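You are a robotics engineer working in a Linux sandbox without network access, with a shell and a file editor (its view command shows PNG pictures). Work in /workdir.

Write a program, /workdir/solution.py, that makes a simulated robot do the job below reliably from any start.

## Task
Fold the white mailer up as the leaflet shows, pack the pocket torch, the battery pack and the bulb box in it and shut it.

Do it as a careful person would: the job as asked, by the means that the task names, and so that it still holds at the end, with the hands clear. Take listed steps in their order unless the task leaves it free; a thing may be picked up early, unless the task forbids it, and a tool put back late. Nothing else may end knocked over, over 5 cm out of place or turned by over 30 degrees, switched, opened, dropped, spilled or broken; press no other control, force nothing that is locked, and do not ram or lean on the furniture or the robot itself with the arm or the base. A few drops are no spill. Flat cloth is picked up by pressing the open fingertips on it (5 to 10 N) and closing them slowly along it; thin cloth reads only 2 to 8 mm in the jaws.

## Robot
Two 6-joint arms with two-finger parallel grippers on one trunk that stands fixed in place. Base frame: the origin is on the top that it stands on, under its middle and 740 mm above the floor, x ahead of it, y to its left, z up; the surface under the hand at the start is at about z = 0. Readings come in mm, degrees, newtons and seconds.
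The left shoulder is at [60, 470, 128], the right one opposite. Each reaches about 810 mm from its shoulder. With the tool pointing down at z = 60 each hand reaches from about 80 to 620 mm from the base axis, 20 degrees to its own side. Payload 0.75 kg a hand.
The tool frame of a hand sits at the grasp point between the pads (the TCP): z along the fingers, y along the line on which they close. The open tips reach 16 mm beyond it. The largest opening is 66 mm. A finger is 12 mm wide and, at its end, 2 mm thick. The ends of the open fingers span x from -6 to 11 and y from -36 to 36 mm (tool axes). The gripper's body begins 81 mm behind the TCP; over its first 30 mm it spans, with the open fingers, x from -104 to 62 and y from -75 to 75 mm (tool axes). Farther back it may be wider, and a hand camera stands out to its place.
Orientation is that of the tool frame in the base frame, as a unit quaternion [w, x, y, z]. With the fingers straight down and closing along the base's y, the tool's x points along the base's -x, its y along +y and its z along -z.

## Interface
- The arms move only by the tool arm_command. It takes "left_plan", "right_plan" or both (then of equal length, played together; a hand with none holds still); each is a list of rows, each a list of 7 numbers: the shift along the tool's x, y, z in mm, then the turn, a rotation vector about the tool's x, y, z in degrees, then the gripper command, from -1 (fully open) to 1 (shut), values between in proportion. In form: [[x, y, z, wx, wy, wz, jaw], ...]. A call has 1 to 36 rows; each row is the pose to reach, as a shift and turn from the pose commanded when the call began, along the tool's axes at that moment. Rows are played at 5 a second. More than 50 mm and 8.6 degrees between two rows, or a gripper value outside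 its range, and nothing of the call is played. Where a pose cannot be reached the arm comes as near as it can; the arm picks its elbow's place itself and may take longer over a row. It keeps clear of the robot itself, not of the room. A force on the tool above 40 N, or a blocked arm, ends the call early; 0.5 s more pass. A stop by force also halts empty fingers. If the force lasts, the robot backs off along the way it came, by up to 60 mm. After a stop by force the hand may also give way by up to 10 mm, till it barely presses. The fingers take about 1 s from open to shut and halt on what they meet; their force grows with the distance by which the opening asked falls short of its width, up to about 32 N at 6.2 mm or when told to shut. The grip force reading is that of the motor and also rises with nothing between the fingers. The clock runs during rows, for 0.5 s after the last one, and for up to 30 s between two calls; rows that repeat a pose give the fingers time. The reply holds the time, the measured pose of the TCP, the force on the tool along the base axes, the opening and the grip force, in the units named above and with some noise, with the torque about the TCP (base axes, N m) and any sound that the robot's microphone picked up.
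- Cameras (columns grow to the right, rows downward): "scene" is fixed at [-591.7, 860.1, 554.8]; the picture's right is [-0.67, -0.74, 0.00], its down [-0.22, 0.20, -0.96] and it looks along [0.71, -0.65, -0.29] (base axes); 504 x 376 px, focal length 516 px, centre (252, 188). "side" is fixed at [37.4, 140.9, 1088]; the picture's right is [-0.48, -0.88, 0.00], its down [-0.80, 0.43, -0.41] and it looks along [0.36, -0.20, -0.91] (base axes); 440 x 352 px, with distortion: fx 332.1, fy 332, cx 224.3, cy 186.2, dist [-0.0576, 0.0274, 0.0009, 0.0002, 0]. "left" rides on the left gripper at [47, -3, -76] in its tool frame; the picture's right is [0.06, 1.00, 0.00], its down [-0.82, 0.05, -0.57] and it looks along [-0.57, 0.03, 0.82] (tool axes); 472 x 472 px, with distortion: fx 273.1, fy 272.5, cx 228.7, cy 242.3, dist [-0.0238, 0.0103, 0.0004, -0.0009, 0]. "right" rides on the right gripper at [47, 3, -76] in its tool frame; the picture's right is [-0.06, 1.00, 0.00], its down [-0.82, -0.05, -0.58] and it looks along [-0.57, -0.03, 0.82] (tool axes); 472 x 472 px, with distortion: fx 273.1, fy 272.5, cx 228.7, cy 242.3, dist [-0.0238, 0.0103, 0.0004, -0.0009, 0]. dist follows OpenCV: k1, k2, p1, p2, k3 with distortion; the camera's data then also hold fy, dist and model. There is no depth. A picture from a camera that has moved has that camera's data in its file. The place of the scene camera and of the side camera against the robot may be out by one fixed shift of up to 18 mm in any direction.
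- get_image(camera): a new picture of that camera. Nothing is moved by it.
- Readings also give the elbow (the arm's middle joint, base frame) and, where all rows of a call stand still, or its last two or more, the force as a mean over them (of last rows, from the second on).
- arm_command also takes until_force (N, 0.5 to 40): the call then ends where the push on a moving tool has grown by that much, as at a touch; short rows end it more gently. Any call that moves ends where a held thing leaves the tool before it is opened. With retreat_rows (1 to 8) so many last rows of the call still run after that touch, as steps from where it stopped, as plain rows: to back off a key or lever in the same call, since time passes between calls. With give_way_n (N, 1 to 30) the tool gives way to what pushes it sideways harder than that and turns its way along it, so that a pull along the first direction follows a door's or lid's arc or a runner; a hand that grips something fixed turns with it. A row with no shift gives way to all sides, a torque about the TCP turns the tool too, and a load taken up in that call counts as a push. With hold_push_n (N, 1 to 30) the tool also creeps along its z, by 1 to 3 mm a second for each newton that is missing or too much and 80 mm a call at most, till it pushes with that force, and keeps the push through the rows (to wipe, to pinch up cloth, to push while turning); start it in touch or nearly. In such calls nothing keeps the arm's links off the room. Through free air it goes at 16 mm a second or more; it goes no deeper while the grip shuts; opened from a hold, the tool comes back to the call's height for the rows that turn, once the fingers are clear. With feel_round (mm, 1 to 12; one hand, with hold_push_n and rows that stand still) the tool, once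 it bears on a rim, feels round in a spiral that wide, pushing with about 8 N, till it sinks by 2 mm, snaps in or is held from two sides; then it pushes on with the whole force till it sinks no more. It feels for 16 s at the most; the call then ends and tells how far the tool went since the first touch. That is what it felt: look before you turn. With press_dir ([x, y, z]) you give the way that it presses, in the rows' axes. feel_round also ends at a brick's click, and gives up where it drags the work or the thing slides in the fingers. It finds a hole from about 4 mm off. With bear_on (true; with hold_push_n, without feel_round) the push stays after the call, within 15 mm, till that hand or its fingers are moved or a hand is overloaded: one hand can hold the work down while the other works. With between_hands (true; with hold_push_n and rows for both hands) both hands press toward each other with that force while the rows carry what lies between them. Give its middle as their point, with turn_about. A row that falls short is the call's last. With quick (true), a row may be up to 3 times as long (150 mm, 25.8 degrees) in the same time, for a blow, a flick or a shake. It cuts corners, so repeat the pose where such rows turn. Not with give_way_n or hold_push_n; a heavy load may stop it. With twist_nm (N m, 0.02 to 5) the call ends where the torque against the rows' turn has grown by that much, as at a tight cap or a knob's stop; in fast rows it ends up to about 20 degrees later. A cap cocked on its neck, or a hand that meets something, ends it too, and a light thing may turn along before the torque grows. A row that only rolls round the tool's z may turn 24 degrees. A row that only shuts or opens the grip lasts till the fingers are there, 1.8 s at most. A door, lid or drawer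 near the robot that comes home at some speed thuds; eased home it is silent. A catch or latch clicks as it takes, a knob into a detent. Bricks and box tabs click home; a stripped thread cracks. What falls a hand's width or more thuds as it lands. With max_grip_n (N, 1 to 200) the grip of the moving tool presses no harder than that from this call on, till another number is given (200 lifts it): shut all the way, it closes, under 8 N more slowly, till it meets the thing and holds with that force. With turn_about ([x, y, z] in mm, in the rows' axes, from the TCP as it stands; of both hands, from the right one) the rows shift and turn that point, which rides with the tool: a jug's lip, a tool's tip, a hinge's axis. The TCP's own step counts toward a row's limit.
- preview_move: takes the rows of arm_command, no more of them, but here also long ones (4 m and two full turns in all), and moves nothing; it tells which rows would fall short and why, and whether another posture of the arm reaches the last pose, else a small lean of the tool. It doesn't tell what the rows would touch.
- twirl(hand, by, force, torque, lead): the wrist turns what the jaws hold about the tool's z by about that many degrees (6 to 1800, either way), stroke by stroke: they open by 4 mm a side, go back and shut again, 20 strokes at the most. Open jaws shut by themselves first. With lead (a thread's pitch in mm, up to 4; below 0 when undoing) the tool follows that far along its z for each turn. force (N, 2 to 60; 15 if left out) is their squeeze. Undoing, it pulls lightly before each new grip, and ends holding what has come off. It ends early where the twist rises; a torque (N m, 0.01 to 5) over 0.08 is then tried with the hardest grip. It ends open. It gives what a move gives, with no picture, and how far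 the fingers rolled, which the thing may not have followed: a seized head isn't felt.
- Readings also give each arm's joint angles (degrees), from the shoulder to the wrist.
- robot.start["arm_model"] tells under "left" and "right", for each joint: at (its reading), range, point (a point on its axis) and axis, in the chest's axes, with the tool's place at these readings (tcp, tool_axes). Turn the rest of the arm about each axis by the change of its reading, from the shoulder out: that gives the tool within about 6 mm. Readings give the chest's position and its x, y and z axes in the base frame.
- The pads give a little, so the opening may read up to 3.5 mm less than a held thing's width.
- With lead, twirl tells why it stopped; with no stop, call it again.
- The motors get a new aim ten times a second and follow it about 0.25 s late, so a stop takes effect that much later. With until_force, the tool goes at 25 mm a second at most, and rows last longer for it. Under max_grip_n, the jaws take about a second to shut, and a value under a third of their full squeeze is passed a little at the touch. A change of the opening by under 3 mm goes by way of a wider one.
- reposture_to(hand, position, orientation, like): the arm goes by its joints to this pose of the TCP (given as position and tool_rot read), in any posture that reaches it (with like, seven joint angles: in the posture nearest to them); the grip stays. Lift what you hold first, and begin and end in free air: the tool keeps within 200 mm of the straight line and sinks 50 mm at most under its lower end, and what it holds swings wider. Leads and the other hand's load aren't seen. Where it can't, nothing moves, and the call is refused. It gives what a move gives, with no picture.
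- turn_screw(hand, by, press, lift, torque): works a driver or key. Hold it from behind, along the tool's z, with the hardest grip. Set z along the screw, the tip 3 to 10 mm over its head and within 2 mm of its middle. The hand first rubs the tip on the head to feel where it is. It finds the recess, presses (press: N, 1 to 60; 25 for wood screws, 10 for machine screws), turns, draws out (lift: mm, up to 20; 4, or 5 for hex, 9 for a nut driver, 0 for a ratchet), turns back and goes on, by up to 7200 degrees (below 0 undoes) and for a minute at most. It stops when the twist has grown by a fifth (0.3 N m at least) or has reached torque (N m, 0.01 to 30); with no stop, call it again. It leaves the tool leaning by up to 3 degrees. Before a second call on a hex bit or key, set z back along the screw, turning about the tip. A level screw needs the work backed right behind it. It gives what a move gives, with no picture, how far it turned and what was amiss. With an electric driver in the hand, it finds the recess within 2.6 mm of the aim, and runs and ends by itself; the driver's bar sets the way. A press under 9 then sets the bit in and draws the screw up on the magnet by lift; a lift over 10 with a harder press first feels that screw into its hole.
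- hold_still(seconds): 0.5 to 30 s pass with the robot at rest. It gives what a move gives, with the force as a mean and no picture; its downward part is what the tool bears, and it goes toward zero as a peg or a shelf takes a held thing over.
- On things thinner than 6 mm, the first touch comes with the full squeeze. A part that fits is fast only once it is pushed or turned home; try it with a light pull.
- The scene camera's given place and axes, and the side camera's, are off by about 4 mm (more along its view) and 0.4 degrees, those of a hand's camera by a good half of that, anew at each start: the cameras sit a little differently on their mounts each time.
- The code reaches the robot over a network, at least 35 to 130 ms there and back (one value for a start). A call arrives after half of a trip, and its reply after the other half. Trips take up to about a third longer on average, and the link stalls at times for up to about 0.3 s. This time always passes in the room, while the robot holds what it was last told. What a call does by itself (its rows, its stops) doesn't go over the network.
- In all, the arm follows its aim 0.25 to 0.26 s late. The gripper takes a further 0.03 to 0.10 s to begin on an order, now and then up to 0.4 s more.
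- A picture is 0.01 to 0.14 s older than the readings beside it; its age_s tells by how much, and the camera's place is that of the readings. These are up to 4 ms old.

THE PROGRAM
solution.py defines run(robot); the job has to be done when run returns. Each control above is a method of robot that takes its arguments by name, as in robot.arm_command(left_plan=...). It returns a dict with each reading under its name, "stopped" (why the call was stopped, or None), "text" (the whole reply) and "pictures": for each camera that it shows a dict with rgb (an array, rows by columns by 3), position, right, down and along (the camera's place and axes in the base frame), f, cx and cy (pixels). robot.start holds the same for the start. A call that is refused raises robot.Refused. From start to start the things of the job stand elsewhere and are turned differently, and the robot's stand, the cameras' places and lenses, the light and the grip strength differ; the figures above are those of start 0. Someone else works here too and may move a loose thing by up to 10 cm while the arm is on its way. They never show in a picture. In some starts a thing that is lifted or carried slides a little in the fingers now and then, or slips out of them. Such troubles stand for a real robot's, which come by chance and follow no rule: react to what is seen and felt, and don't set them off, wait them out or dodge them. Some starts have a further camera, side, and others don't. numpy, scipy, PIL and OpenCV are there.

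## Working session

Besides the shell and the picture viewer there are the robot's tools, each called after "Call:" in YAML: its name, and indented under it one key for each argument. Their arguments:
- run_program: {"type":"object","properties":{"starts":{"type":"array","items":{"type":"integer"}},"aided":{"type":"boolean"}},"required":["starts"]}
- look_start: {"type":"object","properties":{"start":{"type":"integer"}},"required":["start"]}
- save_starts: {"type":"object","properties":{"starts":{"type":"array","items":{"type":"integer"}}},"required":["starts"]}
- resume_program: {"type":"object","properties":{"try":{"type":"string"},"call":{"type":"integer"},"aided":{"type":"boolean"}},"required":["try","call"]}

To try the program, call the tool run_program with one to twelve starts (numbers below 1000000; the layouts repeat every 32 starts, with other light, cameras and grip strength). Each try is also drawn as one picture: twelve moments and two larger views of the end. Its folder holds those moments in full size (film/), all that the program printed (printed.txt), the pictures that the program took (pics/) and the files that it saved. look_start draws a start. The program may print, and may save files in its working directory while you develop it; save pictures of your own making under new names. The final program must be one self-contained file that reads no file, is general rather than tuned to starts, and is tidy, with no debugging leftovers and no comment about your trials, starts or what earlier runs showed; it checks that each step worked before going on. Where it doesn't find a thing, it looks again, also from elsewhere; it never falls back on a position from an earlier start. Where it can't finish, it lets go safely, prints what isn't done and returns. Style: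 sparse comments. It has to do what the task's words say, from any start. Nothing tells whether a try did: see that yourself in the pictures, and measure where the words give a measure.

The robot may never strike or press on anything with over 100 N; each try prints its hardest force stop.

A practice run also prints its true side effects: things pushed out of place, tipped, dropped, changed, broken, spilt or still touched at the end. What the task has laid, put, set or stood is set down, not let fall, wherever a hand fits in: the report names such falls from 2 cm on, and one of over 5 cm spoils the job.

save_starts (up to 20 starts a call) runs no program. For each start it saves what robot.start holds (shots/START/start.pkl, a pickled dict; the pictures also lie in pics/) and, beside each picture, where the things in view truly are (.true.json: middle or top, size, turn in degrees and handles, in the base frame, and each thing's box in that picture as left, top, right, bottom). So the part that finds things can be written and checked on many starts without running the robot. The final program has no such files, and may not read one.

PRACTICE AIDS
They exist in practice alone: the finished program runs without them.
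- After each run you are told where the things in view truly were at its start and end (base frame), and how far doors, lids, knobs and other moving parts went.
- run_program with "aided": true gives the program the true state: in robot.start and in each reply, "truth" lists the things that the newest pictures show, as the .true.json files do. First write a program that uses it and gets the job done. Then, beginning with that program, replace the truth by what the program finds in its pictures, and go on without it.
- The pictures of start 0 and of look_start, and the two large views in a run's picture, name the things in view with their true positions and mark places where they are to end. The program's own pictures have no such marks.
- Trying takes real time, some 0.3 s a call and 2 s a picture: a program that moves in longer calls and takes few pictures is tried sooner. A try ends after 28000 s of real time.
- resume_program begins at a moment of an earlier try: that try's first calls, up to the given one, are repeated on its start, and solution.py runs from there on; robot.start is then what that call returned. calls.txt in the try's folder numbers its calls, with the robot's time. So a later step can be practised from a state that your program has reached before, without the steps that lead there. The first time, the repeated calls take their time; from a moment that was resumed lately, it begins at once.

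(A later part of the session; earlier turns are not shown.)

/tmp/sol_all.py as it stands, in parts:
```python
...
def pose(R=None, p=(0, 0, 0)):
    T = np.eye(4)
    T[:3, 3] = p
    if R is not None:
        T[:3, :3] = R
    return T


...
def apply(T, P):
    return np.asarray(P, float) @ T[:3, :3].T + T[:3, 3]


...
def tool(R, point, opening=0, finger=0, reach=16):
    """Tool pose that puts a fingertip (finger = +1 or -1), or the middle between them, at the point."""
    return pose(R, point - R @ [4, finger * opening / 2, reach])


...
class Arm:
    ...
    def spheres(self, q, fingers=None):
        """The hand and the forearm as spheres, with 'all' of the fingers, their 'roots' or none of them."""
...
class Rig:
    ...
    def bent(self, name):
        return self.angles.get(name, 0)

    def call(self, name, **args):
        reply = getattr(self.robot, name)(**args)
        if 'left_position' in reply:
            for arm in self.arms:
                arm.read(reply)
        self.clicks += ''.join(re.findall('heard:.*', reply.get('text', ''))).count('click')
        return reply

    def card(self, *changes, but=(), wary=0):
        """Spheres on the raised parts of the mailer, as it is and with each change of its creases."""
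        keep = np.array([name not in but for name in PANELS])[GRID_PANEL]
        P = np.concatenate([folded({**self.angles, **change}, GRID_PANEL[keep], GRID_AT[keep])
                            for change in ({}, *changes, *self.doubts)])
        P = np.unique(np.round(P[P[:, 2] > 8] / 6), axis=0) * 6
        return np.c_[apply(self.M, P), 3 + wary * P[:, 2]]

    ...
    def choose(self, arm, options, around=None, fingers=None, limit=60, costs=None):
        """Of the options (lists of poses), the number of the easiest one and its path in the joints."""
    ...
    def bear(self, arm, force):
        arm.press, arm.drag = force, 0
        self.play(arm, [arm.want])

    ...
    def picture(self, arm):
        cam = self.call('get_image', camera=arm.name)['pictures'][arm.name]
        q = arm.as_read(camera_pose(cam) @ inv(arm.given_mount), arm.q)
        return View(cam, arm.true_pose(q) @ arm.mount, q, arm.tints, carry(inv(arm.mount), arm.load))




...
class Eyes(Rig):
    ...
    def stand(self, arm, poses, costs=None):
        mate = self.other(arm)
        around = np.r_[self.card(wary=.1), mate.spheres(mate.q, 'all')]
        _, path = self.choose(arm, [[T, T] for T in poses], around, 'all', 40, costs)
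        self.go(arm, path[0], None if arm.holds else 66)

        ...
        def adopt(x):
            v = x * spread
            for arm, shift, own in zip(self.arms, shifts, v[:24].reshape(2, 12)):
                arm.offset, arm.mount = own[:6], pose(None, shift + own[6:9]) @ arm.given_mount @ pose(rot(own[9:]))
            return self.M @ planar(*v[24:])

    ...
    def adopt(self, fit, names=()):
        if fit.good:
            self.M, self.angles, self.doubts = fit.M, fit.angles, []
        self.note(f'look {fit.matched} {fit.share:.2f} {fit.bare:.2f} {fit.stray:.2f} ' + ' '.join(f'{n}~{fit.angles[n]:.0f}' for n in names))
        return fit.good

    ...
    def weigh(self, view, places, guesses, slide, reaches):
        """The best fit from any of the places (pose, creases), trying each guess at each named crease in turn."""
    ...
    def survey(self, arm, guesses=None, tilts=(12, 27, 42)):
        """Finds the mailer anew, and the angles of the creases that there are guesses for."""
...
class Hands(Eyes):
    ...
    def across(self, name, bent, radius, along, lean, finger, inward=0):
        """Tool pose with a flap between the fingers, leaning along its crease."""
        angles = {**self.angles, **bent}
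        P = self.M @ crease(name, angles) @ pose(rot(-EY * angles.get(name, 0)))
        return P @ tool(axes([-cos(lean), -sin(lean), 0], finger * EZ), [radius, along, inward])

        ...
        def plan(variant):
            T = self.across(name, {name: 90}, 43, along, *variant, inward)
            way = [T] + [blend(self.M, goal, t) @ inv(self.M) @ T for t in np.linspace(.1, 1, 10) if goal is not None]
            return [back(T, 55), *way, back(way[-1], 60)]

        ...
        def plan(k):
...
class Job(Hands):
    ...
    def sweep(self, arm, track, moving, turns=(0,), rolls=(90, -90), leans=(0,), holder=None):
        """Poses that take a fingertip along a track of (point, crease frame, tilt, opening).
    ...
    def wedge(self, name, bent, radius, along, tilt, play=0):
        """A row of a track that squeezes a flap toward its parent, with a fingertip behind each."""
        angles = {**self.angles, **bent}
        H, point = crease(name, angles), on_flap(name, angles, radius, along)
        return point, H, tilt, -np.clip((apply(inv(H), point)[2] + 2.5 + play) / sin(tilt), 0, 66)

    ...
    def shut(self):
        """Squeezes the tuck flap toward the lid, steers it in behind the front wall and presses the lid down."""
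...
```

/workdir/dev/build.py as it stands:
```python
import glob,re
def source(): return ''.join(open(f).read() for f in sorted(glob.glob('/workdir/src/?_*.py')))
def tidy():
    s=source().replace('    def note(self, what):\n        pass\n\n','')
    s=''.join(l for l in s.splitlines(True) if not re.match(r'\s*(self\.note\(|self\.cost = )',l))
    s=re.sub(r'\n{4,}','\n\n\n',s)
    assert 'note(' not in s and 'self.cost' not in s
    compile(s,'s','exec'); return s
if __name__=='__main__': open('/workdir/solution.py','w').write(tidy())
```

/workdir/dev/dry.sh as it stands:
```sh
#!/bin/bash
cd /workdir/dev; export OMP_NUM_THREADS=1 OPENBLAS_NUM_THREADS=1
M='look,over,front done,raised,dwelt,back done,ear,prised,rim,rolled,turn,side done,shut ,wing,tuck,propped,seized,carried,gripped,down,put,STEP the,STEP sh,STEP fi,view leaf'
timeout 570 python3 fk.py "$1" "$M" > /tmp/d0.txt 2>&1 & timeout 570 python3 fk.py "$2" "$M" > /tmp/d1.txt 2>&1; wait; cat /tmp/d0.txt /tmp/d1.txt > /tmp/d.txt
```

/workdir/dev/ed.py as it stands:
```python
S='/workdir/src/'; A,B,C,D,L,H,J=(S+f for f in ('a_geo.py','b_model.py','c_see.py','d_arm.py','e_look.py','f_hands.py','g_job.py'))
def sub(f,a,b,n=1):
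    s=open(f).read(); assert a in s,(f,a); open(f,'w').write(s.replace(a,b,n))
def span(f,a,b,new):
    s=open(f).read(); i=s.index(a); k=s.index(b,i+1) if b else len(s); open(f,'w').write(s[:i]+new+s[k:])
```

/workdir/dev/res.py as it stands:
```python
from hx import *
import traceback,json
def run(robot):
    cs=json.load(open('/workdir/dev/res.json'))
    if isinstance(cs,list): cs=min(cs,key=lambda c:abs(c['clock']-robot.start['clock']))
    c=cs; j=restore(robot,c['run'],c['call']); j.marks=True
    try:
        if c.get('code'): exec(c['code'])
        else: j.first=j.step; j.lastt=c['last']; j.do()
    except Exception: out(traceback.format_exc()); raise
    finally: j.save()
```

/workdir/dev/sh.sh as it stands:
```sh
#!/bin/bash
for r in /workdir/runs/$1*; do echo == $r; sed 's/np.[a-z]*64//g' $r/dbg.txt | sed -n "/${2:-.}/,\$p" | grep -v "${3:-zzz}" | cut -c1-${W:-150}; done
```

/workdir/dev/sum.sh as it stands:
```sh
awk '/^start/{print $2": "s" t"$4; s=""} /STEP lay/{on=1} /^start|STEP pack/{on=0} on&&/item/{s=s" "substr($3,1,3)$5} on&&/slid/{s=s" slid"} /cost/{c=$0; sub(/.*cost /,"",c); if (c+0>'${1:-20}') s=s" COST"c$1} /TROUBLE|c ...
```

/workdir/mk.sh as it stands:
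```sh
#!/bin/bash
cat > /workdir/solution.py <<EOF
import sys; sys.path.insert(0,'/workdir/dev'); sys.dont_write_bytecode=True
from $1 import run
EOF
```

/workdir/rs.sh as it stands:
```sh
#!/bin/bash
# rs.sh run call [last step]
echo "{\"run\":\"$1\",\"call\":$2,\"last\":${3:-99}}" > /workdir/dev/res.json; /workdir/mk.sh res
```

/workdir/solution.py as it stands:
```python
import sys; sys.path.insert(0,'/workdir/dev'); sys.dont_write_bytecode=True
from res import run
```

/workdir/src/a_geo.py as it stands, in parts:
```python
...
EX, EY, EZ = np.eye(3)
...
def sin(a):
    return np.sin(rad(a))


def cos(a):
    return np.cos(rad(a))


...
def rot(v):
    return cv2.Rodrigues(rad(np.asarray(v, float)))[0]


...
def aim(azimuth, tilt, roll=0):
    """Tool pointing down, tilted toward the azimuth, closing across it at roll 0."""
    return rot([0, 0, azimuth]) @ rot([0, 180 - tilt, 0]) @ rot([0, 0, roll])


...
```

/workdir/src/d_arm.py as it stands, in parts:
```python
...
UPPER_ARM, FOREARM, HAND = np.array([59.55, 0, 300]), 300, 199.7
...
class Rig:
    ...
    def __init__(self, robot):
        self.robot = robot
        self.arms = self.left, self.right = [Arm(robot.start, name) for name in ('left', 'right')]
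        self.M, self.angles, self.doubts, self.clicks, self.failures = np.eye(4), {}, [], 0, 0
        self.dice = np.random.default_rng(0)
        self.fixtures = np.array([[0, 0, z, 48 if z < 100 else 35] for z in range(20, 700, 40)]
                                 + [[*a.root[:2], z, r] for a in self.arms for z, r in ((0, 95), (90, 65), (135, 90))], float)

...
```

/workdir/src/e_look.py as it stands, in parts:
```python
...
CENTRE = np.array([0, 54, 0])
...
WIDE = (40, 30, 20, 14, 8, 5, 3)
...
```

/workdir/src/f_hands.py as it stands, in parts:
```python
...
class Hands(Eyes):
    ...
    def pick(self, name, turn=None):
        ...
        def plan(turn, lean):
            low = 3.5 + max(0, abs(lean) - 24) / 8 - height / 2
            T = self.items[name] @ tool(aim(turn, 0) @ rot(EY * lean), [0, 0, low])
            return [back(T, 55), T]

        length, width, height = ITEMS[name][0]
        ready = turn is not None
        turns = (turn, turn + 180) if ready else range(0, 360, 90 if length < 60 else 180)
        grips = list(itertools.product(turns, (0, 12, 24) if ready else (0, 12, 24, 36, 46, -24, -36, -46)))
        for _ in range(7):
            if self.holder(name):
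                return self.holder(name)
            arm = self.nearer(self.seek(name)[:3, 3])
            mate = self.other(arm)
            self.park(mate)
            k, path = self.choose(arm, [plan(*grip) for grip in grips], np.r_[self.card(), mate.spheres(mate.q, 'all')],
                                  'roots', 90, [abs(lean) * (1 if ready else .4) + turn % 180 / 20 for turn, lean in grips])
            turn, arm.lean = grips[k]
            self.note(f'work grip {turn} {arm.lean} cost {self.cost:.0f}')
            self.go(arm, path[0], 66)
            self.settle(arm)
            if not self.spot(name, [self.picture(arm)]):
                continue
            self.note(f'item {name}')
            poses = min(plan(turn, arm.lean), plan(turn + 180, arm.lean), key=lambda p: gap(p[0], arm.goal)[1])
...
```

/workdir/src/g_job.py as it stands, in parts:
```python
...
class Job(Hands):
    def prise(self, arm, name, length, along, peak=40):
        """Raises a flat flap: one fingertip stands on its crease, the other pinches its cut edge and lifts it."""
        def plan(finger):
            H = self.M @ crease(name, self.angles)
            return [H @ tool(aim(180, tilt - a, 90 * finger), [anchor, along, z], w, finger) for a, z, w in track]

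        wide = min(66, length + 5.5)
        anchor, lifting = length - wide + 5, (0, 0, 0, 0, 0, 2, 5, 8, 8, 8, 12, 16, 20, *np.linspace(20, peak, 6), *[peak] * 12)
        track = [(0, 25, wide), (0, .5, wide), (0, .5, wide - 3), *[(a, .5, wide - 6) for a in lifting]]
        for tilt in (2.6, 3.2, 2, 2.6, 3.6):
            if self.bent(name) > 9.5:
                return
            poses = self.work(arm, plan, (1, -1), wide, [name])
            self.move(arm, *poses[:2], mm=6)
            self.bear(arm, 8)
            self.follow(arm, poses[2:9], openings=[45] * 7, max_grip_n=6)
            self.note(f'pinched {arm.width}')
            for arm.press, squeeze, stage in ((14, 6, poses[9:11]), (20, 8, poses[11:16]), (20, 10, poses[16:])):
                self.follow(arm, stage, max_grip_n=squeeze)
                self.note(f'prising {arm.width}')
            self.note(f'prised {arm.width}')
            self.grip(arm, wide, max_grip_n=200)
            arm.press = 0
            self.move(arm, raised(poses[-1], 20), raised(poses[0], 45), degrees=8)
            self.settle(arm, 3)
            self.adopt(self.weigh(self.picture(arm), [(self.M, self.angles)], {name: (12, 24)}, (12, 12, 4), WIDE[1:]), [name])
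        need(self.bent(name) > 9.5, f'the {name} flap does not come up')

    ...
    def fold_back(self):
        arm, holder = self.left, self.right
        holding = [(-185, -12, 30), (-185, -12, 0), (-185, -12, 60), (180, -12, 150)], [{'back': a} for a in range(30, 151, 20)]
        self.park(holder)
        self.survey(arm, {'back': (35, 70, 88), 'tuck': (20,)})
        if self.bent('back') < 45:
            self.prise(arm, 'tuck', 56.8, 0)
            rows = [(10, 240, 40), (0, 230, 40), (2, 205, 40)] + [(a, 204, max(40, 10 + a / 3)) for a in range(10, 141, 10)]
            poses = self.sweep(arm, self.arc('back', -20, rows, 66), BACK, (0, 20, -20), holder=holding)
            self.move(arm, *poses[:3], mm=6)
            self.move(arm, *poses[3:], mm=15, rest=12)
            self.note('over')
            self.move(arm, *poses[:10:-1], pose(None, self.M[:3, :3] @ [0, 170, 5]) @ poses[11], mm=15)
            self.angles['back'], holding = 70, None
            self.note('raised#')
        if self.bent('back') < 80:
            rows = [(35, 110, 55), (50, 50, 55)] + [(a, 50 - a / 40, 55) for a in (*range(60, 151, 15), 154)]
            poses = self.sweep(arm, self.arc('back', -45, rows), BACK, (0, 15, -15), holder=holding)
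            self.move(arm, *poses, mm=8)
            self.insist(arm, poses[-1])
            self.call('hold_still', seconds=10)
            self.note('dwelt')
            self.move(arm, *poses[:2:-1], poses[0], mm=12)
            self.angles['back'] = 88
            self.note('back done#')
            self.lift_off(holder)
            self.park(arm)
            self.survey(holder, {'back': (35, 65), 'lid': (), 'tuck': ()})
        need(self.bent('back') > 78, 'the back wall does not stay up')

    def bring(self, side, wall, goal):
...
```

```bash
cd /workdir/dev; python3 - <<'EOF'
from ed import *
sub(J,'''            self.survey(holder, {'back': (35, 65), 'lid': (), 'tuck': ()})
''','''            self.survey(holder, {'back': (35, 65), 'lid': (), 'tuck': ()})
            self.angles.update(back=self.bent('back') + .6 * self.bent('lid'), lid=0)
''')
sub(J,'''        self.bear(arm, 8)
        self.call('hold_still', seconds=10)''','''        self.bear(arm, 8)
        self.call('hold_still', seconds=30)''')
EOF
W=150 sh sh.sh 072_start297 'STEP shutting' | sed -n '6,30p'; cd ..; ./rs.sh 072_start297 637
```

```text
645 propped: M(0,0,0) l(-1,60,34) e(-1,0,2) F(5,0,2)
647 look 223 0.73 0.00 0.06 lid~29 tuck~57: M(-1,2,-1)
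647 work [  0 -90  30] cost 1: M(-1,2,-1)
651 look 99 0.83 0.00 0.11 : M(-1,2,-1)
652 shut 1 w32.2: M(-1,2,-1) r(0,-17,158) e(0,0,1) F(1,0,3)
653 shut 2 w42.0: lid=34 tuck=70 M(0,5,-1) r(-1,-15,142) e(0,-4,0) F(8,-6,2)
654 shut 3 w43.5: tuck=86 M(0,5,-1) r(-1,-10,133) e(-1,-8,1) F(7,-7,4)
655 shut 4 w41.9: lid=40 M(0,5,-1) r(-2,-7,132) e(-2,-13,6) F(7,-8,4)
656 shut 5 w40.1: lid=42 tuck=99 M(-1,6,-1) t1 r(-2,-5,127) e(-3,-20,10) F(6,-8,5)
657 shut 6 w40.2: tuck=112 M(-1,7,-1) t2 r(-3,0,125) e(-4,-22,11) F(5,-9,5)
659 shut 7 w39.7: lid=55 tuck=116 M(-1,8,-1) t3 r(-2,-6,114) e(-3,-23,10) F(-4,-2,4)
660 shut 8 w40.2: lid=45 tuck=134 M(-1,10,-2) r(-1,3,98) e(-2,-10,6) F(-6,2,2)
661 shut 9 w38.1: lid=50 tuck=138 M(0,8,-2) r(1,1,92) e(1,-2,7) F(-7,6,4)
662 shut 10 w38.6: lid=58 M(0,4,-1) r(1,-6,84) e(4,3,6) F(-8,9,3)
664 shut 11 w37.7: lid=64 M(-2,-4,-1) r(-1,-16,79) e(3,3,7) F(-6,7,3)
665 shut 12 w62.6: lid=69 tuck=104 M(-1,-6,-1) r(3,-34,78) e(5,6,4) F(9,-5,3)
666 shut 13 w62.4: lid=76 tuck=101 M(-3,-11,0) r(0,-42,75) e(6,5,3) F(9,-5,2)
667 shut 14 w62.2: lid=83 tuck=96 M(-4,-13,0) r(-2,-44,70) e(6,5,3) F(8,-5,2)
668 shut 15 w62.5: lid=84 M(-4,-13,0) r(-3,-44,66) e(5,5,8) F(-5,7,5)
669 shut 16 w62.5: lid=91 tuck=89 M(-4,-13,0) r(-2,-44,60) e(5,4,6) F(-6,6,2)
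671 above 2.1: M(-4,-13,0) r(-3,-45,59) e(5,4,5) F(-1,3,9)
676 shut done: lid=87 tuck=92 M(-5,-15,0) l(329,-22,173) e(0,1,3) F(0,3,-2)
680 look 185 0.79 0.00 0.00 lid~85: M(1,2,0)
```

Call:
resume_program:
  try: "072_start297"
  call: 637
  aided: true

```text
start 297: the program ran to its end; ended at 1173 s after 49 calls; force stops 0; side effects: none; picture: runs/076_start297/film.png
truly, at the start (base frame, mm): white mailer middle [174.0, -313.0, 2.0], turned -5.0 degrees; pocket torch middle [318.0, 93.0, 9.0], turned -18.0 degrees; white mailer inside top [175.0, -309.0, 3.0], turned -5.0 degrees; battery pack middle [334.0, -423.0, 8.0], turned -133.0 degrees; bulb box middle [426.0, -397.0, 8.0], turned 92.0 degrees; driver block middle [453.0, 440.0, 13.0], turned -90.0 degrees; lens disc middle [358.0, 435.0, 9.0], turned -90.0 degrees; white mailer right front ear middle [274.0, -405.0, 2.0], turned to -0.0 degrees (shut 90.0, open 0.0); alloy thumb nut middle [433.0, 380.0, 9.0], turned 90.0 degrees; lens disc middle [358.0, 360.0, 9.0], turned -90.0 degrees; reflector cup middle [278.0, 435.0, 12.0], turned -90.0 degrees; white mailer right outer wall middle [294.0, -324.0, 2.0], turned to -0.0 degrees (shut 90.0, open 0.0); white mailer right wall top middle [329.0, -327.0, 2.0], turned to 0.0 degrees (shut 90.0, open 0.0); white mailer front wall middle [167.0, -396.0, 2.0], turned to 0.0 degrees (shut 90.0, open 0.0); alloy thumb nut middle [483.0, 335.0, 9.0], turned 90.0 degrees; white mailer right inner wall middle [363.0, -331.0, 2.0], turned to 0.0 degrees (shut 90.0, open 0.0)
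truly, at the end (base frame, mm): white mailer middle [323.0, 48.0, 2.0], turned 90.0 degrees; pocket torch middle [295.0, 62.0, 12.0], turned -90.0 degrees; white mailer inside top [319.0, 48.0, 3.0], turned 90.0 degrees; battery pack middle [338.0, 74.0, 11.0], turned 88.0 degrees; bulb box middle [336.0, 7.0, 11.0], turned 180.0 degrees; lens disc middle [358.0, 360.0, 9.0], turned -90.0 degrees; lens disc middle [358.0, 435.0, 9.0], turned -90.0 degrees; reflector cup middle [278.0, 360.0, 12.0], turned -90.0 degrees; alloy thumb nut middle [433.0, 380.0, 9.0], turned 90.0 degrees; reflector cup middle [278.0, 435.0, 12.0], turned -90.0 degrees; lens disc middle [358.0, 285.0, 9.0], turned -90.0 degrees; reflector cup middle [278.0, 285.0, 12.0], turned -90.0 degrees; driver block middle [453.0, 440.0, 13.0], turned -90.0 degrees; switch cap middle [438.0, 285.0, 8.0], turned -90.0 degrees; lamp module middle [208.0, 360.0, 8.0], turned -90.0 degrees; alloy thumb nut middle [483.0, 335.0, 9.0], turned 90.0 degrees
truly, parts that move: white mailer right front ear turns from 90 (shut) to 0 (open) degrees: -0 at the start, -36.8 to 154.9 on the way, 89.5 at the end; white mailer right outer wall turns from 90 (shut) to 0 (open) degrees: -0 at the start, -0.1 to 90.4 on the way, 89.6 at the end; white mailer right wall top turns from 90 (shut) to 0 (open) degrees: 0 at the start, -0.3 to 96.4 on the way, 80.3 at the end; white mailer front wall turns from 90 (shut) to 0 (open) degrees: 0 at the start, 0 to 149.1 on the way, 89.1 at the end; white mailer right inner wall turns from 90 (shut) to 0 (open) degrees: 0 at the start, -0.1 to 109.1 on the way, 99 at the end; white mailer back wall turns from 90 (shut) to 0 (open) degrees: -0 at the start, -0.1 to 144 on the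 way, 91.2 at the end; white mailer lid turns from 90 (shut) to 0 (open) degrees: -0 at the start, -8.2 to 91.4 on the way, 89.4 at the end; white mailer left back ear turns from 90 (shut) to 0 (open) degrees: 0 at the start, -17.4 to 153 on the way, 89.5 at the end
The mailer is folded, packed and shut.
```

```bash
cd /workdir/dev; W=140 sh sh.sh 076 'shut 5'
```

```text
== /workdir/runs/076_start297
657 shut 5 w38.3: tuck=108 M(-1,6,-2) t1 r(-2,-3,126) e(-3,-17,8) F(7,-7,5)
658 shut 6 w38.3: tuck=120 M(-1,6,-2) t1 r(-2,2,124) e(-3,-16,9) F(7,-8,5)
660 shut 7 w38.1: lid=42 tuck=126 M(-1,7,-2) r(0,-3,110) e(-2,-14,6) F(-7,1,2)
661 shut 8 w35.0: lid=43 tuck=139 M(0,5,-2) r(1,0,100) e(0,-3,5) F(-9,5,2)
662 shut 9 w38.8: lid=53 tuck=134 M(1,4,-1) r(2,-8,92) e(3,1,5) F(-7,5,3)
663 shut 10 w44.1: lid=58 tuck=128 M(-1,3,-1) r(1,-14,85) e(4,3,5) F(-7,7,1)
665 shut 11 w38.3: lid=65 tuck=135 M(-2,-1,-1) r(0,-17,80) e(4,4,7) F(-6,9,2)
666 shut 12 w62.7: lid=72 tuck=103 M(-1,-4,-1) r(2,-36,77) e(4,5,2) F(7,-5,3)
667 shut 13 w62.7: lid=76 tuck=101 M(-3,-8,0) r(0,-41,76) e(4,6,2) F(8,-6,3)
668 shut 14 w62.7: lid=83 tuck=96 M(-3,-9,0) r(-1,-44,71) e(4,6,3) F(8,-4,2)
669 shut 15 w62.4: lid=86 tuck=94 M(-3,-12,1) r(-2,-49,66) e(3,2,7) F(-7,6,4)
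670 shut 16 w62.3: lid=91 tuck=88 M(-3,-12,1) r(-2,-49,59) e(3,2,5) F(-4,6,3)
672 above 2.3: M(-2,-13,1) r(-2,-49,59) e(4,1,5) F(-3,4,8)
677 shut done: lid=89 tuck=90 M(-3,-13,1) l(328,-22,173) e(-1,1,3) F(1,2,-2)
681 look 183 0.79 0.00 0.03 lid~85: M(1,2,0)
```

```bash
cd /workdir; python3 dev/build.py; awk 'length>120{print NR": "$0}' solution.py; python3 -m pyflakes solution.py 2>&1 | head
```

```text
540:         return self.root + UPPER_ARM[2] * np.array([sin(q[1]) * cos(q[0]), self.sense * sin(q[1]) * sin(q[0]), cos(q[1])])
583:         load = [sum(np.cross(at - pivots[i], f / 1000) @ turn_axes[i] for k, at, f in forces if k >= i) for i in range(6)]
604:                                  + [[*a.root[:2], z, r] for a in self.arms for z, r in ((0, 95), (90, 65), (135, 90))], float)
889:                 self.stand(arm, [pose(R, target - R @ apply(arm.mount, EZ * (reach + far))) for R in turns for far in (0, 30)])
996:         middle = CENTRE if self.bent('back') < 45 else (0, 25, 125) if 'lid' in panels and self.bent('lid') < 72 else (0, 0, 25)
1065:             other = np.array([[*apply(self.M @ pose(aim(azimuth, 25), (x, y, 0)), -EZ * d), d * .55] for d in (25, 60, 115)])
1191:                                   'roots', 90, [abs(lean) * (1 if ready else .4) + turn % 180 / 20 for turn, lean in grips])
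1286:         anchor, lifting = length - wide + 5, (0, 0, 0, 0, 0, 2, 5, 8, 8, 8, 12, 16, 20, *np.linspace(20, peak, 6), *[peak] * 12)
1301:             self.adopt(self.weigh(self.picture(arm), [(self.M, self.angles)], {name: (12, 24)}, (12, 12, 4), WIDE[1:]), [name])
1310:             return [self.M @ tool(H[:3, :3] @ aim(180 + turn, tilt, roll) @ rot(EY * lean * sin(roll)), point, w, -sin(roll))
1367:         holding = [(-185, -12, 30), (-185, -12, 0), (-185, -12, 60), (180, -12, 150)], [{'back': a} for a in range(30, 151, 20)]
1372:             rows = [(10, 240, 40), (0, 230, 40), (2, 205, 40)] + [(a, 204, max(40, 10 + a / 3)) for a in range(10, 141, 10)]
1417:             A, B = (self.across('lid', {'back': a}, 55, -100 * side, *variant) for a in ((self.bent('back') + 90) / 2, 94))
1562:             poses, openings = self.sweep(arm, track, [name], leans=side * np.array([15, 30, 42])), [abs(r[3]) for r in track]
1579:             shapes = [{}, {}, {'tuck': 70}] + [{'back': 90, 'lid': max(a, start), 'tuck': 80} for a in (8, 20, 32, 43, 53)]
1610:             track += [self.wedge('tuck', {'back': 90, 'lid': max(lid, min(start, 48)), 'tuck': tuck}, 33, 0, 124 + 5 * (lid > 50))
1660:         print('Not done: ' + ', '.join(what for what, _ in steps) if steps else 'The mailer is folded, packed and shut.')
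python3.13: No module named pyflakes
```

```bash
cd /workdir/dev; python3 - <<'EOF'
from ed import *
sub(D,'''        return self.root + UPPER_ARM[2] * np.array([sin(q[1]) * cos(q[0]), self.sense * sin(q[1]) * sin(q[0]), cos(q[1])])''',
'''        way = np.array([sin(q[1]) * cos(q[0]), self.sense * sin(q[1]) * sin(q[0]), cos(q[1])])
        return self.root + UPPER_ARM[2] * way''')
sub(D,'''turn_axes[i] for k, at, f in forces if k >= i) for i in range(6)]''','''turn_axes[i] for k, at, f in forces if k >= i)
                for i in range(6)]''')
sub(D,'''        self.fixtures = np.array([[0, 0, z, 48 if z < 100 else 35] for z in range(20, 700, 40)]
                                 + [[*a.root[:2], z, r] for a in self.arms for z, r in ((0, 95), (90, 65), (135, 90))], float)''',
'''        mast = [[0, 0, z, 48 if z < 100 else 35] for z in range(20, 700, 40)]
        shoulders = [[*arm.root[:2], z, r] for arm in self.arms for z, r in ((0, 95), (90, 65), (135, 90))]
        self.fixtures = np.array(mast + shoulders, float)''')
sub(L,'''            try:
                self.stand(arm, [pose(R, target - R @ apply(arm.mount, EZ * (reach + far))) for R in turns for far in (0, 30)])''',
'''            poses = [pose(R, target - R @ apply(arm.mount, EZ * (reach + far))) for R in turns for far in (0, 30)]
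            try:
                self.stand(arm, poses)''')
sub(L,'''        middle = CENTRE if self.bent('back') < 45 else (0, 25, 125) if 'lid' in panels and self.bent('lid') < 72 else (0, 0, 25)''',
'''        high = 'lid' in panels and self.bent('lid') < 72
        middle = CENTRE if self.bent('back') < 45 else (0, 25, 125) if high else (0, 0, 25)''')
sub(H,'''            other = np.array([[*apply(self.M @ pose(aim(azimuth, 25), (x, y, 0)), -EZ * d), d * .55] for d in (25, 60, 115)])''',
'''            T = self.M @ pose(aim(azimuth, 25), (x, y, 0))
            other = np.array([[*apply(T, -EZ * d), d * .55] for d in (25, 60, 115)])''')
sub(H,'''            k, path = self.choose(arm, [plan(*grip) for grip in grips], np.r_[self.card(), mate.spheres(mate.q, 'all')],
                                  'roots', 90, [abs(lean) * (1 if ready else .4) + turn % 180 / 20 for turn, lean in grips])''',
'''            around = np.r_[self.card(), mate.spheres(mate.q, 'all')]
            k, path = self.choose(arm, [plan(*grip) for grip in grips], around, 'roots', 90, costs)''')
sub(H,'''-24, -36, -46)))
''','''-24, -36, -46)))
        costs = [abs(lean) * (1 if ready else .4) + turn % 180 / 20 for turn, lean in grips]
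''')
sub(J,'''        anchor, lifting = length - wide + 5, (0, 0, 0, 0, 0, 2, 5, 8, 8, 8, 12, 16, 20, *np.linspace(20, peak, 6), *[peak] * 12)''',
'''        anchor = length - wide + 5
        lifting = (0, 0, 0, 0, 0, 2, 5, 8, 8, 8, 12, 16, 20, *np.linspace(20, peak, 6), *[peak] * 12)''')
sub(J,'''            self.adopt(self.weigh(self.picture(arm), [(self.M, self.angles)], {name: (12, 24)}, (12, 12, 4), WIDE[1:]), [name])''',
'''            fit = self.weigh(self.picture(arm), [(self.M, self.angles)], {name: (12, 24)}, (12, 12, 4), WIDE[1:])
            self.adopt(fit, [name])''')
sub(J,'''            return [self.M @ tool(H[:3, :3] @ aim(180 + turn, tilt, roll) @ rot(EY * lean * sin(roll)), point, w, -sin(roll))''',
'''            leaning = rot(EY * lean * sin(roll))
            return [self.M @ tool(H[:3, :3] @ aim(180 + turn, tilt, roll) @ leaning, point, w, -sin(roll))''')
sub(J,'''        holding = [(-185, -12, 30), (-185, -12, 0), (-185, -12, 60), (180, -12, 150)], [{'back': a} for a in range(30, 151, 20)]''',
'''        spots = [(-185, -12, 30), (-185, -12, 0), (-185, -12, 60), (180, -12, 150)]
        holding = spots, [{'back': a} for a in range(30, 151, 20)]''')
sub(J,'''(2, 205, 40)] + [(a, 204, max(40, 10 + a / 3)) for a in range(10, 141, 10)]''','''(2, 205, 40)]
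            rows += [(a, 204, max(40, 10 + a / 3)) for a in range(10, 141, 10)]''')
sub(J,'''            A, B = (self.across('lid', {'back': a}, 55, -100 * side, *variant) for a in ((self.bent('back') + 90) / 2, 94))''',
'''            leans = (self.bent('back') + 90) / 2, 94
            A, B = (self.across('lid', {'back': a}, 55, -100 * side, *variant) for a in leans)''')
sub(J,'''            poses, openings = self.sweep(arm, track, [name], leans=side * np.array([15, 30, 42])), [abs(r[3]) for r in track]''',
'''            poses = self.sweep(arm, track, [name], leans=side * np.array([15, 30, 42]))
            openings = [abs(r[3]) for r in track]''')
sub(J,'''{'tuck': 70}] + [{'back': 90, 'lid': max(a, start), 'tuck': 80} for a in (8, 20, 32, 43, 53)]''','''{'tuck': 70}]
            shapes += [{'back': 90, 'lid': max(a, start), 'tuck': 80} for a in (8, 20, 32, 43, 53)]''')
sub(J,'''            track += [self.wedge('tuck', {'back': 90, 'lid': max(lid, min(start, 48)), 'tuck': tuck}, 33, 0, 124 + 5 * (lid > 50))
                      for lid, tuck in steps]''','''            for lid, tuck in steps:
                angles = {'back': 90, 'lid': max(lid, min(start, 48)), 'tuck': tuck}
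                track.append(self.wedge('tuck', angles, 33, 0, 124 + 5 * (lid > 50)))''')
sub(J,'''        print('Not done: ' + ', '.join(what for what, _ in steps) if steps else 'The mailer is folded, packed and shut.')''',
'''        undone = ', '.join(what for what, _ in steps)
        print(f'Not done: {undone}' if undone else 'The mailer is folded, packed and shut.')''')
EOF
./dry.sh '[5]' '[2]'; sh sum.sh | cut -c1-170; tail -2 /tmp/d0.txt; cd ..; python3 dev/build.py; awk 'length>120{print NR": "$0}' solution.py; wc -l solution.py; cat dev/td.py | head -20
```

```text
5:  bul(198,-427) bul(270,-485) slid slid slid slid slid COST27:274 COST29:318 COST25:374 COST24:407 t969
2:  bat(231,-447) bat(270,-500) slid slid COST27:217 COST29:261 COST26:317 COST27:349 t895
The mailer is folded, packed and shut.
start 5 time 969 calls 608 cpu 22
1685 solution.py
from vw import *
import sys
for f in sorted(sum((glob.glob('/workdir/runs/'+g+'*/log.pkl') for g in sys.argv[1:]),[])):
    L=pickle.load(open(f,'rb')); o=[]
    for name in ITEMS:
        last=None; ev=[]
        for e in L:
            t=truth(e['r'],name)
            if not t: continue
            c=np.array(t['centre'])
            if last is not None and norm(c-last)>8 and c[2]<10 and last[2]<10 and not any(a['width']<55 and norm(a['T'][:3,3]-c)<40 for a in e['arms'].values()):
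                if ev and norm(ev[-1][1]-last)<3: ev[-1][1]=c
                else: ev.append([last,c,e['n'],e['tag'][:9]])
            last=c
        o+=[f"{name[:3]}@{n} {tag} {S(a[:2])}>{S(b[:2])}" for a,b,n,tag in ev]
    if o: print(f.split('/')[-2][:3],f.split('/')[-2][9:],*o)
```

```bash
cd /workdir; cp solution.py bak/solution_077.py; cp -r src bak/src_077
```

```text
(no output)
```

Call:
run_program:
  starts: [416,418,423,431,433,434,435,436,437,438,439,447]

```text
start 416: the program ran to its end; ended at 1352 s after 802 calls; force stops 0; side effects: none; picture: runs/077_start416/film.png
truly, at the start (base frame, mm): white mailer middle [230.0, -233.0, 2.0], turned -92.0 degrees; pocket torch middle [424.0, 51.0, 9.0], turned 81.0 degrees; white mailer inside top [234.0, -233.0, 3.0], turned -92.0 degrees; battery pack middle [329.0, -509.0, 8.0], turned -26.0 degrees; bulb box middle [358.0, -428.0, 8.0], turned 8.0 degrees; white mailer left inner wall middle [238.0, -44.0, 2.0], turned to 0.0 degrees (shut 90.0, open 0.0); white mailer left wall top middle [236.0, -78.0, 2.0], turned to 0.0 degrees (shut 90.0, open 0.0); white mailer left outer wall middle [235.0, -113.0, 2.0], turned to -0.0 degrees (shut 90.0, open 0.0); white mailer left back ear middle [317.0, -128.0, 2.0], turned to 0.0 degrees (shut 90.0, open 0.0); white mailer left front ear middle [152.0, -121.0, 2.0], turned to -0.0 degrees (shut 90.0, open 0.0); white mailer left lid wing middle [400.0, -140.0, 2.0], turned to 0.0 degrees (shut 90.0, open 0.0); white mailer right back ear middle [307.0, -344.0, 2.0], turned to 0.0 degrees (shut 90.0, open 0.0); white mailer right wall top middle [223.0, -387.0, 2.0], turned to 0.0 degrees (shut 90.0, open 0.0); white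 mailer right lid wing middle [392.0, -340.0, 2.0], turned to 0.0 degrees (shut 90.0, open 0.0); white mailer right inner wall middle [221.0, -421.0, 2.0], turned to 0.0 degrees (shut 90.0, open 0.0); white mailer right outer wall middle [224.0, -352.0, 2.0], turned to -0.0 degrees (shut 90.0, open 0.0)
truly, at the end (base frame, mm): white mailer middle [316.0, 52.0, 2.0], turned 90.0 degrees; pocket torch middle [286.0, 67.0, 12.0], turned 90.0 degrees; battery pack middle [334.0, 78.0, 11.0], turned -88.0 degrees; bulb box middle [332.0, 12.0, 11.0], turned 0.0 degrees; lens disc middle [408.0, 360.0, 9.0], turned -90.0 degrees; reflector cup middle [328.0, 285.0, 12.0], turned -90.0 degrees; lens disc middle [408.0, 285.0, 9.0], turned -90.0 degrees; alloy thumb nut middle [483.0, 380.0, 9.0], turned 90.0 degrees; switch cap middle [488.0, 285.0, 8.0], turned -90.0 degrees; alloy thumb nut middle [533.0, 335.0, 9.0], turned 90.0 degrees; white mailer right wall top middle [316.0, 137.0, 65.0], turned to 80.1 degrees (shut 90.0, open 0.0); white mailer right outer wall middle [316.0, 141.0, 33.0], turned to 89.6 degrees (shut 90.0, open 0.0); white mailer right front ear middle [346.0, 137.0, 32.0], turned to 89.5 degrees (shut 90.0, open 0.0); white mailer right inner wall middle [316.0, 134.0, 35.0], turned to 99.2 degrees (shut 90.0, open 0.0); white mailer right lid wing middle [316.0, 127.0, 42.0], turned to 95.2 degrees (shut 90.0, open 0.0); white mailer right back ear middle [287.0, 137.0, 31.0], turned to 89.5 degrees (shut 90.0, open 0.0)
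truly, parts that move: white mailer left inner wall turns from 90 (shut) to 0 (open) degrees: 0 at the start, -0.1 to 110 on the way, 98.2 at the end; white mailer left wall top turns from 90 (shut) to 0 (open) degrees: 0 at the start, -0.9 to 94.2 on the way, 81.1 at the end; white mailer left outer wall turns from 90 (shut) to 0 (open) degrees: -0 at the start, -0.2 to 90.4 on the way, 89.6 at the end; white mailer left back ear turns from 90 (shut) to 0 (open) degrees: 0 at the start, -16.7 to 152.4 on the way, 89.5 at the end; white mailer left front ear turns from 90 (shut) to 0 (open) degrees: -0 at the start, -36.3 to 151.3 on the way, 89.5 at the end; white mailer left lid wing turns from 90 (shut) to 0 (open) degrees: 0 at the start, -0.3 to 165.3 on the way, 94.3 at the end; white mailer right back ear turns from 90 (shut) to 0 (open) degrees: 0 at the start, -16.7 to 141.4 on the way, 89.5 at the end; white mailer right wall top turns from 90 (shut) to 0 (open) degrees: 0 at the start, -0.4 to 93.5 on the way, 80.1 at the end
At the front wall: the front flap does not come up
The mailer is folded, packed and shut.

start 418: the program ran to its end; ended at 1108 s after 671 calls; force stops 0; side effects: none; picture: runs/077_start418/film.png
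truly, at the start (base frame, mm): white mailer middle [247.0, -228.0, 2.0], turned -22.0 degrees; pocket torch middle [390.0, 185.0, 9.0], turned -54.0 degrees; white mailer inside top [249.0, -225.0, 3.0], turned -22.0 degrees; battery pack middle [231.0, -447.0, 8.0], turned 1.0 degrees; bulb box middle [353.0, -453.0, 8.0], turned 112.0 degrees; lens disc middle [408.0, 435.0, 9.0], turned -90.0 degrees; reflector cup middle [328.0, 435.0, 12.0], turned -90.0 degrees; driver block middle [503.0, 440.0, 13.0], turned -90.0 degrees; lens disc middle [408.0, 360.0, 9.0], turned -90.0 degrees; alloy thumb nut middle [483.0, 380.0, 9.0], turned 90.0 degrees; reflector cup middle [328.0, 360.0, 12.0], turned -90.0 degrees; lamp module middle [258.0, 435.0, 8.0], turned -90.0 degrees; lamp module middle [258.0, 360.0, 8.0], turned -90.0 degrees; lens disc middle [408.0, 285.0, 9.0], turned -90.0 degrees; alloy thumb nut middle [533.0, 335.0, 9.0], turned 90.0 degrees; reflector cup middle [328.0, 285.0, 12.0], turned -90.0 degrees
truly, at the end (base frame, mm): white mailer middle [328.0, 47.0, 2.0], turned 89.0 degrees; pocket torch middle [300.0, 57.0, 12.0], turned -91.0 degrees; white mailer inside top [324.0, 47.0, 3.0], turned 89.0 degrees; battery pack middle [345.0, 73.0, 11.0], turned 90.0 degrees; bulb box middle [340.0, 10.0, 11.0], turned 179.0 degrees; reflector cup middle [328.0, 360.0, 12.0], turned -90.0 degrees; reflector cup middle [328.0, 435.0, 12.0], turned -90.0 degrees; lens disc middle [408.0, 360.0, 9.0], turned -90.0 degrees; lens disc middle [408.0, 435.0, 9.0], turned -90.0 degrees; lamp module middle [258.0, 360.0, 8.0], turned -90.0 degrees; reflector cup middle [328.0, 285.0, 12.0], turned -90.0 degrees; lamp module middle [258.0, 435.0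, 8.0], turned -90.0 degrees; lens disc middle [408.0, 285.0, 9.0], turned -90.0 degrees; alloy thumb nut middle [483.0, 380.0, 9.0], turned 90.0 degrees; lamp module middle [258.0, 285.0, 8.0], turned -90.0 degrees; driver block middle [503.0, 440.0, 13.0], turned -90.0 degrees
truly, parts that move: white mailer back wall turns from 90 (shut) to 0 (open) degrees: -0 at the start, -0 to 91.2 on the way, 91.2 at the end; white mailer front wall turns from 90 (shut) to 0 (open) degrees: 0 at the start, 0 to 90 on the way, 89.1 at the end; white mailer left outer wall turns from 90 (shut) to 0 (open) degrees: -0 at the start, -0 to 90.4 on the way, 89.6 at the end; white mailer left back ear turns from 90 (shut) to 0 (open) degrees: 0 at the start, 0 to 90 on the way, 89.5 at the end; white mailer left front ear turns from 90 (shut) to 0 (open) degrees: -0 at the start, -0 to 90 on the way, 89.5 at the end; white mailer left wall top turns from 90 (shut) to 0 (open) degrees: 0 at the start, 0 to 81.3 on the way, 81.3 at the end; white mailer right outer wall turns from 90 (shut) to 0 (open) degrees: -0 at the start, -0 to 89.8 on the way, 89.6 at the end; white mailer left lid wing turns from 90 (shut) to 0 (open) degrees: 0 at the start, 0 to 167.3 on the way, 95.2 at the end
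At laying the blank ready: stopped (right hand): the held thing left the tool; the commanded pose is now the measured one
The mailer is folded, packed and shut.

start 423: the program ran to its end; ended at 1247 s after 715 calls; force stops 0; side effects: none; picture: runs/077_start423/film.png
truly, at the start (base frame, mm): white mailer middle [253.0, -169.0, 2.0], turned -102.0 degrees; pocket torch middle [201.0, 99.0, 9.0], turned -114.0 degrees; white mailer inside top [257.0, -170.0, 3.0], turned -102.0 degrees; battery pack middle [318.0, -445.0, 8.0], turned 100.0 degrees; bulb box middle [537.0, -446.0, 8.0], turned -146.0 degrees; lens disc middle [408.0, 435.0, 9.0], turned -90.0 degrees; reflector cup middle [328.0, 435.0, 12.0], turned -90.0 degrees; driver block middle [503.0, 440.0, 13.0], turned -90.0 degrees; lens disc middle [408.0, 360.0, 9.0], turned -90.0 degrees; alloy thumb nut middle [483.0, 380.0, 9.0], turned 90.0 degrees; reflector cup middle [328.0, 360.0, 12.0], turned -90.0 degrees; lamp module middle [258.0, 435.0, 8.0], turned -90.0 degrees; white mailer right inner wall middle [215.0, -354.0, 2.0], turned to 0.0 degrees (shut 90.0, open 0.0); white mailer right back ear middle [312.0, -292.0, 2.0], turned to 0.0 degrees (shut 90.0, open 0.0); white mailer right wall top middle [222.0, -320.0, 2.0], turned to 0.0 degrees (shut 90.0, open 0.0); white mailer right lid wing middle [396.0, -301.0, 2.0], turned to 0.0 degrees (shut 90.0, open 0.0)
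truly, at the end (base frame, mm): white mailer middle [324.0, 45.0, 2.0], turned 88.0 degrees; pocket torch middle [297.0, 60.0, 12.0], turned -93.0 degrees; white mailer inside top [320.0, 45.0, 3.0], turned 88.0 degrees; battery pack middle [342.0, 66.0, 11.0], turned 83.0 degrees; bulb box middle [333.0, 3.0, 11.0], turned -2.0 degrees; reflector cup middle [328.0, 360.0, 12.0], turned -90.0 degrees; reflector cup middle [328.0, 435.0, 12.0], turned -90.0 degrees; lens disc middle [408.0, 360.0, 9.0], turned -90.0 degrees; lens disc middle [408.0, 435.0, 9.0], turned -90.0 degrees; lamp module middle [258.0, 360.0, 8.0], turned -90.0 degrees; reflector cup middle [328.0, 285.0, 12.0], turned -90.0 degrees; lamp module middle [258.0, 435.0, 8.0], turned -90.0 degrees; lens disc middle [408.0, 285.0, 9.0], turned -90.0 degrees; alloy thumb nut middle [483.0, 380.0, 9.0], turned 90.0 degrees; lamp module middle [258.0, 285.0, 8.0], turned -90.0 degrees; driver block middle [503.0, 440.0, 13.0], turned -90.0 degrees
truly, parts that move: white mailer right inner wall turns from 90 (shut) to 0 (open) degrees: 0 at the start, 0 to 111 on the way, 98 at the end; white mailer right back ear turns from 90 (shut) to 0 (open) degrees: 0 at the start, -18.5 to 142.7 on the way, 89.5 at the end; white mailer right wall top turns from 90 (shut) to 0 (open) degrees: 0 at the start, -0.4 to 97.6 on the way, 81.3 at the end; white mailer right lid wing turns from 90 (shut) to 0 (open) degrees: 0 at the start, 0 to 164.7 on the way, 95.8 at the end; white mailer right outer wall turns from 90 (shut) to 0 (open) degrees: -0 at the start, -0.1 to 90.4 on the way, 89.6 at the end; white mailer back wall turns from 90 (shut) to 0 (open) degrees: -0 at the start, -0 to 144.4 on the way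, 91.2 at the end; white mailer right front ear turns from 90 (shut) to 0 (open) degrees: -0 at the start, -26 to 153.6 on the way, 89.5 at the end; white mailer front wall turns from 90 (shut) to 0 (open) degrees: 0 at the start, 0 to 145.8 on the way, 89.1 at the end
At the right ears: an ear does not stay in
The mailer is folded, packed and shut.

start 431: the program ran to its end; ended at 1267 s after 745 calls; force stops 0; side effects: none; picture: runs/077_start431/film.png
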